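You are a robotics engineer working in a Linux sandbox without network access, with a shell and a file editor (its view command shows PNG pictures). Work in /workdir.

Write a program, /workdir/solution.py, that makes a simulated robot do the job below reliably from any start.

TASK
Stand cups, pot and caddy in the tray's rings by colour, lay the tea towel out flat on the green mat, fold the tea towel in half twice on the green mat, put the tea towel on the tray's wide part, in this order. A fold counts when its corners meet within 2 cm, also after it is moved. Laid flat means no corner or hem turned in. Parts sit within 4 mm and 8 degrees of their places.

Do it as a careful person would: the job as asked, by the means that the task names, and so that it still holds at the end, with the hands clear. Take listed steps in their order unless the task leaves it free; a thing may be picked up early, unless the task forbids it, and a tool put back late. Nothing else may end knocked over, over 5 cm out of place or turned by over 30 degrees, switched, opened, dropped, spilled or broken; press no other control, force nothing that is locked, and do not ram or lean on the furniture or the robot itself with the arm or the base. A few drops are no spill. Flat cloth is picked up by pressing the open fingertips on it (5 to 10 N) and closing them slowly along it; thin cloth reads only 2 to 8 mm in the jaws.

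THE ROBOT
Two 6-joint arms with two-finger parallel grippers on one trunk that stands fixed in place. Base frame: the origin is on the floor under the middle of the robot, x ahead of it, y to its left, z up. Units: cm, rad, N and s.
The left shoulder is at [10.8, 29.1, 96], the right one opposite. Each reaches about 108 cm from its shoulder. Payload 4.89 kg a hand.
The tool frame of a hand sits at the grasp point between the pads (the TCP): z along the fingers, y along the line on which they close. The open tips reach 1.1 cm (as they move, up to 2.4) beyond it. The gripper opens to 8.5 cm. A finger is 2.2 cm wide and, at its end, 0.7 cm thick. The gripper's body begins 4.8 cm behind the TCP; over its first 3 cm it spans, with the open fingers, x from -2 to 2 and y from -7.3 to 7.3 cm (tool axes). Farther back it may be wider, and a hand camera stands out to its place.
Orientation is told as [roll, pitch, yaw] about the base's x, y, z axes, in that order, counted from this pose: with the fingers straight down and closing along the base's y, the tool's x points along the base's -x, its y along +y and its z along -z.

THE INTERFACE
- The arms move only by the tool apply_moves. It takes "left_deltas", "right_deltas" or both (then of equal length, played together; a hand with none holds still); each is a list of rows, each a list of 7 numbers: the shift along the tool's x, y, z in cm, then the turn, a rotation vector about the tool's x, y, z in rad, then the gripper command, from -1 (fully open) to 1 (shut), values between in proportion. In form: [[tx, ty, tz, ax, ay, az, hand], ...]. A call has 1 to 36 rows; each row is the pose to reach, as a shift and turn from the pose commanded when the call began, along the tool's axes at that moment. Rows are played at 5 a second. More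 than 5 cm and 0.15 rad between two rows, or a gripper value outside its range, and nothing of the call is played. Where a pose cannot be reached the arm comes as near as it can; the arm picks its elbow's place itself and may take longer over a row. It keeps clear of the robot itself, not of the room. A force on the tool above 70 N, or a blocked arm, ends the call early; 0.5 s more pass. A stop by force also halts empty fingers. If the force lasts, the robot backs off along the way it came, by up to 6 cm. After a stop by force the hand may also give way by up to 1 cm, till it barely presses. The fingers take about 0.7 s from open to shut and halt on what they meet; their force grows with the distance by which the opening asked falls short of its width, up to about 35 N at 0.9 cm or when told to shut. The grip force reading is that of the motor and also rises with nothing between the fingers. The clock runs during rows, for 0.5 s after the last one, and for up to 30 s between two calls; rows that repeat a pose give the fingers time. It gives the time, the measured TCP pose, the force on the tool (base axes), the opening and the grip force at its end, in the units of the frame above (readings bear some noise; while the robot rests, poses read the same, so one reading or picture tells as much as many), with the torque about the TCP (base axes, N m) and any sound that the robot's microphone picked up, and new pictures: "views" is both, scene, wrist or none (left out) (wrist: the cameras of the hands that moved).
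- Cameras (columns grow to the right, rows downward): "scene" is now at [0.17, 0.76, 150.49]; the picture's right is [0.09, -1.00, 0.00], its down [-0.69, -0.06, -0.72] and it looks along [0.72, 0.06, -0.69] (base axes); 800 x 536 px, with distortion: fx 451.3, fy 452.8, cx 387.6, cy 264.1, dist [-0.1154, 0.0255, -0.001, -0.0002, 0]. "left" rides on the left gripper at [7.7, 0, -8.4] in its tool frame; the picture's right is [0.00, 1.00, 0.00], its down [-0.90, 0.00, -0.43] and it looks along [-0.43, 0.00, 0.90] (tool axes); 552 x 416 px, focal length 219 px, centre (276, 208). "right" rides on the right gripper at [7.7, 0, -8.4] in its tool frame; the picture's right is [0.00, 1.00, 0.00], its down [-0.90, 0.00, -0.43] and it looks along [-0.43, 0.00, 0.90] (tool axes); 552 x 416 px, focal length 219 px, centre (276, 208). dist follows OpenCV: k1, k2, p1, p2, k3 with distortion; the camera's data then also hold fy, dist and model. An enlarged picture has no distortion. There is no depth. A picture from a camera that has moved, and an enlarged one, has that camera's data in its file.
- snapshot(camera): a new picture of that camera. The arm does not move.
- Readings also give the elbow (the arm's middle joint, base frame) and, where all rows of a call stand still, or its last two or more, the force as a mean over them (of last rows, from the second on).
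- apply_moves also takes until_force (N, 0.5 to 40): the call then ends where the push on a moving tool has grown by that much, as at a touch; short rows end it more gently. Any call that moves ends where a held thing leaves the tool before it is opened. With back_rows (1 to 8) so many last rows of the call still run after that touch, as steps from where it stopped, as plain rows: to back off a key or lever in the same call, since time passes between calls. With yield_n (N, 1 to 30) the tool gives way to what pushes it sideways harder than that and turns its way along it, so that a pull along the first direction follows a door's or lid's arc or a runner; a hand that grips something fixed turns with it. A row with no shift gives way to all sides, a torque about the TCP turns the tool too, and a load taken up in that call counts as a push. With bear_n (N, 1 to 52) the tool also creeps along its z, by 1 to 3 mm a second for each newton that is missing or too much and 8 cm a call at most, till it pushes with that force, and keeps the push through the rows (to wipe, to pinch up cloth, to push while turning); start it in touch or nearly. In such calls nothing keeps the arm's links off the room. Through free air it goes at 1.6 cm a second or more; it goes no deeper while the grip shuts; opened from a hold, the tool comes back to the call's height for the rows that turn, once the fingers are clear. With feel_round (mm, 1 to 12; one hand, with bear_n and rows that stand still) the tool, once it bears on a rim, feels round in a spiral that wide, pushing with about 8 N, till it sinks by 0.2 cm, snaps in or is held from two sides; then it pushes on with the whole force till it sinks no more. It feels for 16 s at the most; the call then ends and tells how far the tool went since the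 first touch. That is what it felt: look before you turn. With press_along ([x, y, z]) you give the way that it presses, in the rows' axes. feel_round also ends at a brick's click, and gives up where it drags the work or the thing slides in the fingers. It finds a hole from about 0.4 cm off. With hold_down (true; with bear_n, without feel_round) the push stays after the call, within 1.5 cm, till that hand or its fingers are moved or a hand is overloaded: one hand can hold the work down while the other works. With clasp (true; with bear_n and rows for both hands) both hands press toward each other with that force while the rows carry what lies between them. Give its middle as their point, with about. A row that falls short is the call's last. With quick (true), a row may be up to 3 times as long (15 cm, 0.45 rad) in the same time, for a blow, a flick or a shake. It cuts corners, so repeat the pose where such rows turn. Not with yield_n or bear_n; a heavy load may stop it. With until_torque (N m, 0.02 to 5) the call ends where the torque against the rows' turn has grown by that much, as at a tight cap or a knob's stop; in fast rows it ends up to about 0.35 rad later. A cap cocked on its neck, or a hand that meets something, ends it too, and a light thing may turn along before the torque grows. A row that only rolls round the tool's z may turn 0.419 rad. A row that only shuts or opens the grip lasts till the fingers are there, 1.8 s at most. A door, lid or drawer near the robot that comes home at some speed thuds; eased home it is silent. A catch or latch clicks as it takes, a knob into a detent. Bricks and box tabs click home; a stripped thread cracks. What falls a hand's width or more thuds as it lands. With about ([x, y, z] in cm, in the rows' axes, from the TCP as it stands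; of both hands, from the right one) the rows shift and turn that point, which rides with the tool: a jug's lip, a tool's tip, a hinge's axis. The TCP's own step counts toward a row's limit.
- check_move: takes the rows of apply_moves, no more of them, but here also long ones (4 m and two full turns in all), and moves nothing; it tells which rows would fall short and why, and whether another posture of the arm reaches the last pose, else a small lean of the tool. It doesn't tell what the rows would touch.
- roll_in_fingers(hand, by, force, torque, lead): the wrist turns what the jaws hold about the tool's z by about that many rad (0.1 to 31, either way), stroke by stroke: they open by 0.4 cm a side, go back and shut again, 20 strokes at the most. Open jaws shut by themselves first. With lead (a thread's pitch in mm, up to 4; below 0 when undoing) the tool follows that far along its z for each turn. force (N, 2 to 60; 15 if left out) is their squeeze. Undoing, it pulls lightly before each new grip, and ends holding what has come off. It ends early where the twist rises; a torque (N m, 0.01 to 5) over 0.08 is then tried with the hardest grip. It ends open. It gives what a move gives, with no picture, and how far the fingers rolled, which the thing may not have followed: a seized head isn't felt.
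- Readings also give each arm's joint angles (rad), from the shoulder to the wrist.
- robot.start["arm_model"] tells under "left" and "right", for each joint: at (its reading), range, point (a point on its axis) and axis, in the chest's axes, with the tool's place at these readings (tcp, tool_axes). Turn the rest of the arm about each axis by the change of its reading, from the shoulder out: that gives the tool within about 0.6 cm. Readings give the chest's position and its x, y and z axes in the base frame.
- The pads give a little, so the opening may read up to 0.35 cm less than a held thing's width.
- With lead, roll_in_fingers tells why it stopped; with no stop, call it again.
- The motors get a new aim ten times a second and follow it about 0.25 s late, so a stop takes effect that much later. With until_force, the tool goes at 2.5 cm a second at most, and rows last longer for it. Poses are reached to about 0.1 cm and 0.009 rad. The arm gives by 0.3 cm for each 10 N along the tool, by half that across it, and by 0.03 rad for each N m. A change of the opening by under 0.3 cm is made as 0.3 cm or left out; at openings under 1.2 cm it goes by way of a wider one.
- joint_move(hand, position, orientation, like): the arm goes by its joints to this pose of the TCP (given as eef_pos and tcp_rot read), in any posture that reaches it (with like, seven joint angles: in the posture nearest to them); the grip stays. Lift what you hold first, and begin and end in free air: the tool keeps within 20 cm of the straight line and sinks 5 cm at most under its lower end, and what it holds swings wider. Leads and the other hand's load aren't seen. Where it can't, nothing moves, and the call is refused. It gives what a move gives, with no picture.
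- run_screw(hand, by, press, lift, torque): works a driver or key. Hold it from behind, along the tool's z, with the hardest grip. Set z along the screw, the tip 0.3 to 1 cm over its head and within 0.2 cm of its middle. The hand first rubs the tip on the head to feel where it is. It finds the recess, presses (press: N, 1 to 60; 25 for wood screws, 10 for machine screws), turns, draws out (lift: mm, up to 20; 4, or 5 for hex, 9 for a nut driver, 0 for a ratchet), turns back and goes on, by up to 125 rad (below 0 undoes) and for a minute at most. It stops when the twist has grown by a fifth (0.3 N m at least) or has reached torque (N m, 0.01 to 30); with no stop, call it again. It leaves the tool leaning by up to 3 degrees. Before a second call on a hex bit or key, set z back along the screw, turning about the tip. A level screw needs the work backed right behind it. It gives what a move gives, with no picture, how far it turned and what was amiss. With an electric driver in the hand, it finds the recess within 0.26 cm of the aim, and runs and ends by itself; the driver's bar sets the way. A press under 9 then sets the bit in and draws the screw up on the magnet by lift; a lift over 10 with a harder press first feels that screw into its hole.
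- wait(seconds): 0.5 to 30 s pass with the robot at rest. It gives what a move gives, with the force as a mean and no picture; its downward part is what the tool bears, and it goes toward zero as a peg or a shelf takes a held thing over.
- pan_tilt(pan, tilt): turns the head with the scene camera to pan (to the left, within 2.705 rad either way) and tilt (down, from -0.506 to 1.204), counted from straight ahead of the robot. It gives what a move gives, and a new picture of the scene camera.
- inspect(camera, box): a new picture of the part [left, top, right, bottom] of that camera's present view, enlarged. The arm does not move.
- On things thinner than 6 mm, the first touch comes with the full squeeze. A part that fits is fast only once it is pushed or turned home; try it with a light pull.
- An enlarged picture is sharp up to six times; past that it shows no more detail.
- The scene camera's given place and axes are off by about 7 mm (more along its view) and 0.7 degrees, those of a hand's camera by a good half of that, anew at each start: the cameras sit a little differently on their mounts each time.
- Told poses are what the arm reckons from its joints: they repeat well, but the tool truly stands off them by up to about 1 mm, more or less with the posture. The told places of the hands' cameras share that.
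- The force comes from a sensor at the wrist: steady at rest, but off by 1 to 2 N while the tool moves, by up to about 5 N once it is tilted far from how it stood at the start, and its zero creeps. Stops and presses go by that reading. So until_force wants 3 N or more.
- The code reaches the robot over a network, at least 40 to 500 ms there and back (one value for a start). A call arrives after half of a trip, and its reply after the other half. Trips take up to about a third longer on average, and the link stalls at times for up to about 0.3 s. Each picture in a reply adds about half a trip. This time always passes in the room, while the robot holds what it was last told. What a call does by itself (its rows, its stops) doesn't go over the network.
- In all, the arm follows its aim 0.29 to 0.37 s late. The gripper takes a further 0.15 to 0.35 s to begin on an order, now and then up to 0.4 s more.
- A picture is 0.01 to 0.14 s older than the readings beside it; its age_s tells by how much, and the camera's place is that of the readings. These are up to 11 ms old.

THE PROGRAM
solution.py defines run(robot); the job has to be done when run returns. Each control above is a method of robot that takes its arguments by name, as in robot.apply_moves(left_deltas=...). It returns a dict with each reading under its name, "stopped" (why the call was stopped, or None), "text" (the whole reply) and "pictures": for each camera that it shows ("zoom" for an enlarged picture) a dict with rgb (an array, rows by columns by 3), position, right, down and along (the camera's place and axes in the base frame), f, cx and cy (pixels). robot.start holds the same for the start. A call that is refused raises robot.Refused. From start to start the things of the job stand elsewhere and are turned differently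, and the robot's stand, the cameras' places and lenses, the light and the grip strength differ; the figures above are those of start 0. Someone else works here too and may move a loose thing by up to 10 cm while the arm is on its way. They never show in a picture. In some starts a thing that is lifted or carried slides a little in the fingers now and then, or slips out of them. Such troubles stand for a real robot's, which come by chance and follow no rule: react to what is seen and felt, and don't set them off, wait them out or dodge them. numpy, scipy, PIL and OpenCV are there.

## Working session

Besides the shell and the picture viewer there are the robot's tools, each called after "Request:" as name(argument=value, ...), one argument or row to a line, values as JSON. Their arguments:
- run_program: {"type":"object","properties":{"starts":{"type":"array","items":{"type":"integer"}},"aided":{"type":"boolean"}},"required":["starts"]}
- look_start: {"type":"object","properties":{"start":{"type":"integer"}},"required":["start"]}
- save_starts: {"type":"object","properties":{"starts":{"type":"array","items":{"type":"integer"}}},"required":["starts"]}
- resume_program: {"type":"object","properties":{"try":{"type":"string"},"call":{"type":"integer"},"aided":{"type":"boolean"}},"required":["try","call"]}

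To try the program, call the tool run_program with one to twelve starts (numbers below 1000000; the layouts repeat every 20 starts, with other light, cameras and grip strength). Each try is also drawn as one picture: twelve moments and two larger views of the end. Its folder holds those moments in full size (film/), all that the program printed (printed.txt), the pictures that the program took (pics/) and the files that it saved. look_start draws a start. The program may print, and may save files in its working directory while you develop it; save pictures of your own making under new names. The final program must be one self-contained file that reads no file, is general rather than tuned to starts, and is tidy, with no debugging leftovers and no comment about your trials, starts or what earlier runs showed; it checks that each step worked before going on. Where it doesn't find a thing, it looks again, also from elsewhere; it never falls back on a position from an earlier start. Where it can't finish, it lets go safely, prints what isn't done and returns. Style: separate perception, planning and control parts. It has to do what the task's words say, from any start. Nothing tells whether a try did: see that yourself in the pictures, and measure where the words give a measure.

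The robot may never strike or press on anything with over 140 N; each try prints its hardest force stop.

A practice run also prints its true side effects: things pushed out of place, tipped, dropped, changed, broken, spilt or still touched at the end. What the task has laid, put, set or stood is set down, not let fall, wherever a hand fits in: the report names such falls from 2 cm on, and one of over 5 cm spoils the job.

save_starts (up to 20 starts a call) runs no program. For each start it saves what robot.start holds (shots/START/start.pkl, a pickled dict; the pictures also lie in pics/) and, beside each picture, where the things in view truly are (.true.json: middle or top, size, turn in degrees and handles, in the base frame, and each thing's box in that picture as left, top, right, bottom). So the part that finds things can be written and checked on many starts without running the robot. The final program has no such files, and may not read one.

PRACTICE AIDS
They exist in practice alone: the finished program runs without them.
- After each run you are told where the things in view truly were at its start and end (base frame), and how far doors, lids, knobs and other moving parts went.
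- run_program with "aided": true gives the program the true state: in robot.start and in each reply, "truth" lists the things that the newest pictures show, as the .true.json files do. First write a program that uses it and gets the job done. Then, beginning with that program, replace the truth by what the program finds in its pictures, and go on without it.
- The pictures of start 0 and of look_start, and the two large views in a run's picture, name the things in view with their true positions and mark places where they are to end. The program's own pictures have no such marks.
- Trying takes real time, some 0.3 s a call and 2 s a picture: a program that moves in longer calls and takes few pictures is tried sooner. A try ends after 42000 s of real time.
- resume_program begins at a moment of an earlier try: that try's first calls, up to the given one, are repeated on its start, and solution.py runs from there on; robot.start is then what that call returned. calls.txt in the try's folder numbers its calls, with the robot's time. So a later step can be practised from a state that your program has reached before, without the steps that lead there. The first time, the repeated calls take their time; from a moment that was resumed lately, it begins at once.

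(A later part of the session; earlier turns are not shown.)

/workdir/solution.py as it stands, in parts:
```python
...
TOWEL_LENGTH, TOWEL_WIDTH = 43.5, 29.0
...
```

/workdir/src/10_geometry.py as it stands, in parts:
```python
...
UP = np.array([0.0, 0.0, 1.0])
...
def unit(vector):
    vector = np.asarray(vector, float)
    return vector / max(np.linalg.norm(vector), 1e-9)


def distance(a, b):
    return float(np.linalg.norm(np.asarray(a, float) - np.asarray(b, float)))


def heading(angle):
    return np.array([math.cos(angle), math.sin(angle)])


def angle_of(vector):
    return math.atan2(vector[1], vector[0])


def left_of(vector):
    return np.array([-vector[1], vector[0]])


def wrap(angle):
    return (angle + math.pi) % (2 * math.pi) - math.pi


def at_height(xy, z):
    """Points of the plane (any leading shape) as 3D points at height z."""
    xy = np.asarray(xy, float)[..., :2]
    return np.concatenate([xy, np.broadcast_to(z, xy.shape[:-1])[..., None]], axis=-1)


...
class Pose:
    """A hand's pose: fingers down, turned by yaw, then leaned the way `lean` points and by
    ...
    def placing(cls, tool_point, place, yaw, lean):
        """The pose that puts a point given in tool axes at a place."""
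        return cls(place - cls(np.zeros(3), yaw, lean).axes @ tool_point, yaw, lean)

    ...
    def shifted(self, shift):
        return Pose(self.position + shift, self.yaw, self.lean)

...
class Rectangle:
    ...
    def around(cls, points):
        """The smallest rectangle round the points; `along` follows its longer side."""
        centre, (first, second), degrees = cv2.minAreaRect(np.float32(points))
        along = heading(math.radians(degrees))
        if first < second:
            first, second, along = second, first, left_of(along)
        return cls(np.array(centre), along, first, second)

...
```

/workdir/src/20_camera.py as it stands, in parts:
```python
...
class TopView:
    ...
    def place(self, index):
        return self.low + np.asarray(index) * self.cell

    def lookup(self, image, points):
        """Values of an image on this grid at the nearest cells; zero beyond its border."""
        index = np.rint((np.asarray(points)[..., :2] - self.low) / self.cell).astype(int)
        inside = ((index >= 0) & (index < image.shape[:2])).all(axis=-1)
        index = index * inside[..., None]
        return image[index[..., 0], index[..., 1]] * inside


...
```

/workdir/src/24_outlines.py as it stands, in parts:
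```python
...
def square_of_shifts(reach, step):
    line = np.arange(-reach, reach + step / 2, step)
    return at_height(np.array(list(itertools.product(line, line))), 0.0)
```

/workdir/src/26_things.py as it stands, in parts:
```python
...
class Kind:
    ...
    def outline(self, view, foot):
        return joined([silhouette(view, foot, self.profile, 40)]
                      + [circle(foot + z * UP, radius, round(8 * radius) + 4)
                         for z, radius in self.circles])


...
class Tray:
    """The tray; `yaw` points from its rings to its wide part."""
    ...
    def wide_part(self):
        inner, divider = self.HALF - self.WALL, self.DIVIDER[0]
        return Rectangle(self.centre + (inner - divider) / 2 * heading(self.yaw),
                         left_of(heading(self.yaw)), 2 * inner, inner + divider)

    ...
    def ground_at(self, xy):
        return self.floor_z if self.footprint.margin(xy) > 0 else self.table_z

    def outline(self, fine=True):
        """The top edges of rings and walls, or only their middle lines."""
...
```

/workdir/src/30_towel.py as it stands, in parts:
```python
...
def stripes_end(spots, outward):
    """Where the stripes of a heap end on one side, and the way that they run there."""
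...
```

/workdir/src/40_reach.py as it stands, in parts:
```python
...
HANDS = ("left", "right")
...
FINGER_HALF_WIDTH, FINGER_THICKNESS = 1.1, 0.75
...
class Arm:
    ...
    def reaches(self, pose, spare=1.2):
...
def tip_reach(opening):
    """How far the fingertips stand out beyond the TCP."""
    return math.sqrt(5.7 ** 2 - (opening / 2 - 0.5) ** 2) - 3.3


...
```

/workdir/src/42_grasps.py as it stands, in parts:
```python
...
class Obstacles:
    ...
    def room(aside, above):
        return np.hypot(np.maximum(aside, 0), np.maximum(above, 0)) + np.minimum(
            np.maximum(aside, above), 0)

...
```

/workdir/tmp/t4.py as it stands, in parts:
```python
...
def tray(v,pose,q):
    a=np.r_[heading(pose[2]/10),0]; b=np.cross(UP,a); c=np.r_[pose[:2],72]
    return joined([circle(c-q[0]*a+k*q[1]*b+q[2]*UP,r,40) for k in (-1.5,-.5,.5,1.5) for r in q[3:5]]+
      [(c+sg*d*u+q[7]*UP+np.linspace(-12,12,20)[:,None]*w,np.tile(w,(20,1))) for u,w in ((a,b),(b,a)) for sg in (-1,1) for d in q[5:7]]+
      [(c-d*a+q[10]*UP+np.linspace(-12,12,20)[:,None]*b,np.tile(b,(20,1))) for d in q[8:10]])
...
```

View /workdir/tmp/m.png

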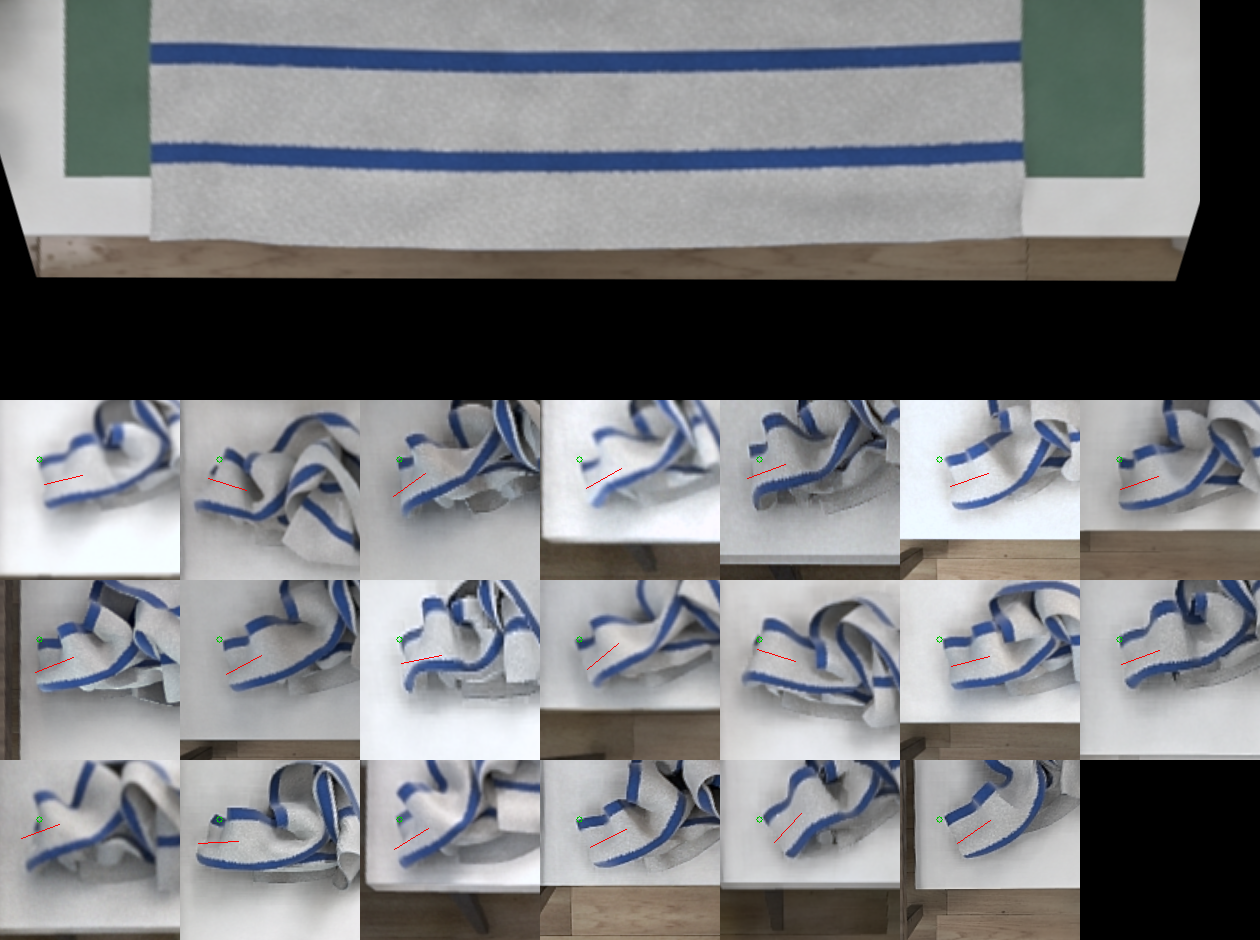

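```bash
cd /workdir; cat > src/44_pinches.py <<'E'


# ======================================================================================
# Planning: where to pinch the towel
# ======================================================================================

AHEAD, LEFTWARD = np.array([1.0, 0.0]), np.array([0.0, 1.0])
SIDE = {"left": 1, "right": -1}
SHUT_TIP = tip_reach(0.0) * UP
PINCH_OPENINGS = {1: 3.5, 2: 6.0, 4: 8.0}  # by layers: only a high ridge takes the lower ones along


@dataclass
class Pinch:
    """Open fingertips set down at a spot; the ridge that they raise has the hand's yaw."""
    arm: Arm
    spot: np.ndarray
    opening: float
    pose: Pose

    def at(self, xy, z, turned=0.0, lean=(0.0, 0.0)):
        """The pose that has the shut fingertips at another place."""
        return self.arm.placing(SHUT_TIP, at_height(xy, z), self.pose.yaw + turned, np.array(lean))


def plan_pinch(arm, spot, ridge, z, opening, turned=0.0, half_turns=(0, -1, 1, -2, 2)):
    """The handiest way to set both fingertips down astride a ridge, or None; and its cost.

    The hand leans only about its closing line, and has room to be turned afterwards.
    """
    best = (None, math.inf)
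    for half_turn, lean in itertools.product(half_turns, np.arange(-0.7, 0.71, 0.05)):
        yaw = angle_of(ridge) + half_turn * math.pi
        cost = 2 * lean ** 2 + 0.3 * (half_turn % 2) + 0.03 * abs(yaw)
        if cost < best[1] and abs(yaw + turned) < arm.roll_limit - 0.7:
            tips = at_height(spot, z + FINGER_HALF_WIDTH * abs(math.sin(lean)))
            pose = Pose.placing(tip_reach(opening) * UP, tips, yaw, lean * heading(yaw))
            if arm.reaches(pose) and arm.reaches(pose.shifted(4.0 * UP)):
                best = (Pinch(arm, spot, opening, pose), cost)
    return best


def spot_near(towel, tip, ridge, opening, spare):
    """The place next to a tip at which both fingertips come down well within the cloth."""
    spots = tip.place + square_of_shifts(7.0, 0.2)[:, :2]
    pads = np.array([a * FINGER_HALF_WIDTH * ridge + b * opening / 2 * left_of(ridge)
                     for a in (-1, 1) for b in (-1, 1)])
    depths = towel.top.lookup(towel.depth, spots[:, None] + pads).min(axis=1)
    return spots[np.argmin(np.linalg.norm(spots - tip.place, axis=1)
                           + 4.0 * spare * np.maximum(spare - depths, 0))]


class Misses:
    """Where the towel was tried in vain; there the next pinch goes further in, and wider."""

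    def __init__(self):
        self.places = []

    def count(self, place):
        return sum(distance(place, other) < 6.0 for other in self.places)

    def spot_and_opening(self, towel, tip, ridge):
        count = min(self.count(tip.place), 3)
        opening = PINCH_OPENINGS[1] + 0.7 * count
        return spot_near(towel, tip, ridge, opening, 0.75 + 0.4 * count), opening


def plan_spread(arms, towel, z, misses):
    """Pinches at the two tips that are likeliest to be the ends of a long hem, or None."""
    best = (0.0, None)
    for pair in itertools.permutations(towel.tips(), 2):
        between = pair[0].place - pair[1].place
        span, way = np.linalg.norm(between), unit(between)
        lies_open = towel.area > 0.7 * TOWEL_LENGTH * TOWEL_WIDTH
        if span < TOWEL_WIDTH + 1 or way[1] < 0.3 or (lies_open and span > TOWEL_LENGTH + 2):
            continue
        on_hem = sum(tip.likeness * (abs(tip.along @ way) > 0.94) for tip in pair)
        merit = (math.prod((0.4 + tip.likeness) * 0.6 ** misses.count(tip.place) for tip in pair)
                 * (1 + 2 * on_hem * (span < TOWEL_LENGTH + 2)) * min(span / TOWEL_LENGTH, 1) ** 3)
        pinches = {}
        for hand, tip in zip(HANDS, pair):
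            ridge = -SIDE[hand] * way
            spot, opening = misses.spot_and_opening(towel, tip, ridge)
            pinches[hand], cost = plan_pinch(arms[hand], spot, ridge, z, opening,
                                             math.pi / 2 - angle_of(way))
            merit *= math.exp(-0.5 * cost)
        if merit > best[0]:
            best = (merit, pinches)
    return best[1]


def plan_lift(arms, towel, z, misses):
    """A hand and its pinch at the tip that is likeliest to be a corner, or None."""
    best = (0.0, None)
    for tip, hand in itertools.product(towel.tips(), HANDS):
        ridge = unit(tip.along + tip.across)
        spot, opening = misses.spot_and_opening(towel, tip, ridge)
        pinch, cost = plan_pinch(arms[hand], spot, ridge, z, opening)
        merit = ((0.3 + tip.likeness) * distance(tip.place, towel.outline.mean(axis=0))
                 * 0.5 ** misses.count(tip.place) * math.exp(-cost))
        if merit > best[0]:
            best = (merit, (hand, pinch))
    return best[1]


def plan_fetch(arm, spots, obstacles, misses):
    """A pinch on a heap that is known by its stripes: at its left end, else where there is room."""
    heap = Rectangle.around(spots)
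    end, outward = stripes_end(spots, heap.along * np.sign(heap.along[1]))
    places = [end - inset * outward for inset in (2.6, 4.0)]
    places += sorted(spots[::max(len(spots) // 40, 1)], key=lambda spot: distance(spot, end))
    for spot in places[min(misses.count(end), 1):]:
        opening = PINCH_OPENINGS[1] + 1.2 * min(misses.count(spot), 3)
        pinch, _ = plan_pinch(arm, spot, -outward, obstacles.tray.ground_at(spot), opening, math.pi)
        if pinch and misses.count(spot) < 4 and obstacles.hand_room(pinch.pose, opening) > 0.2:
            return pinch
    return None


def plan_presses(arms, towel, z):
    """Where to press on the towel's far part, left and right, to slide it."""
    inside = towel.top.grid[towel.depth > min(2.7, towel.depth.max() - 0.2)]
    spots = {hand: inside[np.argmax(inside @ (1.0, 0.5 * SIDE[hand]))] for hand in HANDS}
    if spots["left"][1] - spots["right"][1] < 18:
        spots = {"right": inside[np.argmax(inside @ AHEAD)]}
    return {hand: at_height(spot, z) for hand, spot in spots.items()}


def plan_crease(arms, middle, way, length, z, layers):
    """Pinches near both ends of a crease that is to be, or None. `way` points to the left hand's."""
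    pinches = {}
    for hand in HANDS:
        ridge = -SIDE[hand] * way if abs(way[1]) > 0.7 else way * np.sign(way[0])
        spot = middle + SIDE[hand] * (length / 2 - 1.6 - 0.2 * layers) * way
        pinches[hand], _ = plan_pinch(arms[hand], spot, ridge, z, PINCH_OPENINGS[layers],
                                      half_turns=(0,))
    return pinches if all(pinches.values()) else None
E
cat > src/46_tracks.py <<'E'


# ======================================================================================
# Planning: the paths that lay, fold and drag the towel
# ======================================================================================

@dataclass
class Hold:
    """Two pinches that are carried as one. A bearing is that from the right one to the left."""
    pinches: dict

    def __post_init__(self):
        left, right = (self.pinches[hand].spot for hand in HANDS)
        self.middle, self.bearing = (left + right) / 2, angle_of(left - right)
        self.span = distance(left, right)

    def paths(self, stations):
        """Each hand's poses at stations of middle, z, bearing and, if given, lean."""
        return {hand: [pinch.at(middle + SIDE[hand] * self.span / 2 * heading(bearing), z,
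                                wrap(bearing - self.bearing), *lean)
                       for middle, z, bearing, *lean in stations]
                for hand, pinch in self.pinches.items()}

    def lifting(self, middle, bearing, table_z, height):
        """Stations that lift the cloth clear and then bring it over another place."""
        return [(self.middle + gone * (middle - self.middle), table_z + risen * height,
                 self.bearing + gone * wrap(bearing - self.bearing))
                for gone, risen in ((0.0, 0.3), (0.1, 0.8), (0.5, 1.0), (1.0, 1.0))]


def laying_track(hang, drag, last_height):
    """(Distance gone, height) of a hand that lays hanging cloth out behind itself and drags it
    on a little, which smooths its tail."""
    return [(0.3 * hang + 1.0, 0.8 * hang), (0.85 * hang + 1.0, 0.2 * hang + 1.0),
            (hang + drag - 2.0, last_height + 1.0), (hang + drag, last_height)]


def rounded(corners):
    """A smooth path along a polygon."""
    points = np.array(corners, float)
    for _ in range(3):
        cuts = np.minimum(0.25, 6.0 / np.linalg.norm(np.diff(points, axis=0), axis=1))[:, None]
        steps = np.diff(points, axis=0) * cuts
        inner = np.stack([points[:-1] + steps, points[1:] - steps], axis=1).reshape(-1, 2)
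        points = np.vstack([points[:1], inner[1:-1], points[-1:]])
    return points


def trailing_headings(path, first, length=7.0):
    """The headings along a path of something that is towed and starts with the first."""
    headings = [first]
    for step in np.diff(path, axis=0):
        askew = wrap(angle_of(step) - headings[-1])
        headings.append(headings[-1] + askew * (1 - math.exp(-np.linalg.norm(step) / length)))
    return headings


def way_into(tray):
    """The direction in which to enter the wide part, over one of its short sides."""
    along = tray.wide_part.along
    return along * np.sign(along @ (AHEAD + LEFTWARD))


def towing_track(tray, start, first_heading, lead):
    """(Place, z, heading) of a hand that tows the folded towel low over the table and the rim.

    It ends as far beyond the wide part's middle as the hand leads the towel's middle. Hanging
    freely, the layers would shift against each other.
    """
    way, middle = way_into(tray), tray.wide_part.centre
    corners = rounded([start, middle - (Tray.HALF + 11.0) * way, middle + lead * way])
    gone = np.r_[0, np.cumsum(np.linalg.norm(np.diff(corners, axis=0), axis=1))]
    stations = np.linspace(0, gone[-1], int(gone[-1] / 2.2) + 2)
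    path = np.stack([np.interp(stations, gone, axis) for axis in corners.T], axis=1)
    past_rim = stations - (gone[-1] - lead - Tray.HALF)
    heights = np.interp(past_rim, (-14.0, -5.0, 3.0, Tray.HALF + lead), (3.0, 6.3, 6.3, 2.2))
    return list(zip(path, tray.table_z + heights, trailing_headings(path, first_heading)))
E
sed -n 45,95p src/42_grasps.py; grep -n "def square_of_shifts" -A6 src/24_outlines.py; sed -n 8,40p src/26_things.py
```

```text
            np.maximum(aside, above), 0)

    def room_to_posts(self, posts, centres, radii):
        aside = np.linalg.norm(centres[:, None, :2] - posts[:, :2], axis=2) - posts[:, 2]
        room = self.room(aside, centres[:, 2:] - posts[:, 3]) - radii[:, None]
        return room.min(initial=math.inf)

    def crowding(self, pose, shape):
        """A cost for how near the hand comes to anything; infinite where it would touch."""
        centres, radii = pose.place_of(shape[0]), shape[1]
        heights = centres[:, 2] - self.tray.table_z
        to_tray = self.room(-self.tray.footprint.margin(centres), heights - Tray.HEIGHT)
        to_things = self.room_to_posts(self.posts, centres, radii)
        to_flats = (np.minimum(to_tray, heights) - radii).min()
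        if min(to_things, to_flats) < 0.25:
            return math.inf
        return (0.5 / min(to_things, 1.8) + 0.1 / min(to_flats, 0.6)
                + 0.15 * max(0.0, -self.room_to_posts(self.soft_posts, centres, radii)))


def plan_carry(arm, thing, goal, obstacles):
    """The cheapest way to bring a thing to a goal: cost, grasp at its place, grasp at the goal."""
    def options(foot, gap, lean, lift):
        shape = hand_shape(2 * thing.kind.radius + gap)
        rise = (obstacles.tray.table_z + CARRY_HEIGHT - foot[2]) * UP
        for yaw in np.arange(-3.2, 3.2, 0.16):
            grasp = Grasp(yaw, lean, lift)
            pose = grasp.pose(foot)
            if arm.reaches(pose.shifted(rise), 1.5) and arm.reaches(pose, 1.5):
                cost = obstacles.crowding(pose, shape) + 0.04 * abs(yaw)
                if cost < math.inf:
                    yield cost, grasp

    best = (math.inf, None, None)
    for lean, lift in sorted(itertools.product(np.arange(-0.9, 0.91, 0.1), (0.0, 0.6)),
                             key=lambda pair: abs(pair[0])):
        extra = 1.2 * lean ** 2 + 0.5 * lift
        if extra < best[0]:
            ends = itertools.product(options(thing.foot, PICK_GAP, lean, lift),
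                                     options(goal, RELEASE_GAP, lean, lift))
            plans = [(extra + a + b + 0.06 * abs(pick.yaw - place.yaw), pick, place)
                     for (a, pick), (b, place) in ends]
            best = min(plans + [best], key=lambda plan: plan[0])
    return best


def ring_order(arm, tray):
    """The rings along their row from the far end on, so that the hand needn't reach over any."""
    far_first = distance(tray.seat(0), arm.base) > distance(tray.seat(3), arm.base)
    return (0, 1, 2, 3) if far_first else (3, 2, 1, 0)
117:def square_of_shifts(reach, step):
118-    line = np.arange(-reach, reach + step / 2, step)
119-    return at_height(np.array(list(itertools.product(line, line))), 0.0)
120-
    """A round thing: its body's profile and the level circles seen on it, as (height, radius)."""
    name: str
    count: int
    has_colour: object
    profile: tuple
    circles: tuple
    height: float

    @property
    def radius(self):
        return max(radius for _, radius in self.profile)

    def outline(self, view, foot):
        return joined([silhouette(view, foot, self.profile, 40)]
                      + [circle(foot + z * UP, radius, round(8 * radius) + 4)
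                         for z, radius in self.circles])


CUP = Kind("cup", 2, is_green, ((0, 2.05), (0.6, 2.22), (2, 2.65), (3.5, 2.76), (5.13, 2.8)),
           ((5.13, 2.8), (5.13, 2.48)), 5.2)
POT = Kind("pot", 1, is_white, ((0, 2.33), (0.8, 2.55), (1.7, 2.68), (2.6, 2.72), (4.24, 2.62)),
           ((4.24, 2.62), (5.45, 0.61)), 5.7)
CADDY = Kind("caddy", 1, is_red, ((0, 2.33), (4.9, 2.45), (5.68, 2.45)), ((5.68, 2.45),), 5.7)
KINDS = (CUP, POT, CADDY)


@dataclass(eq=False)
class Thing:
    kind: Kind
    foot: np.ndarray
    score: float = 0.0
```

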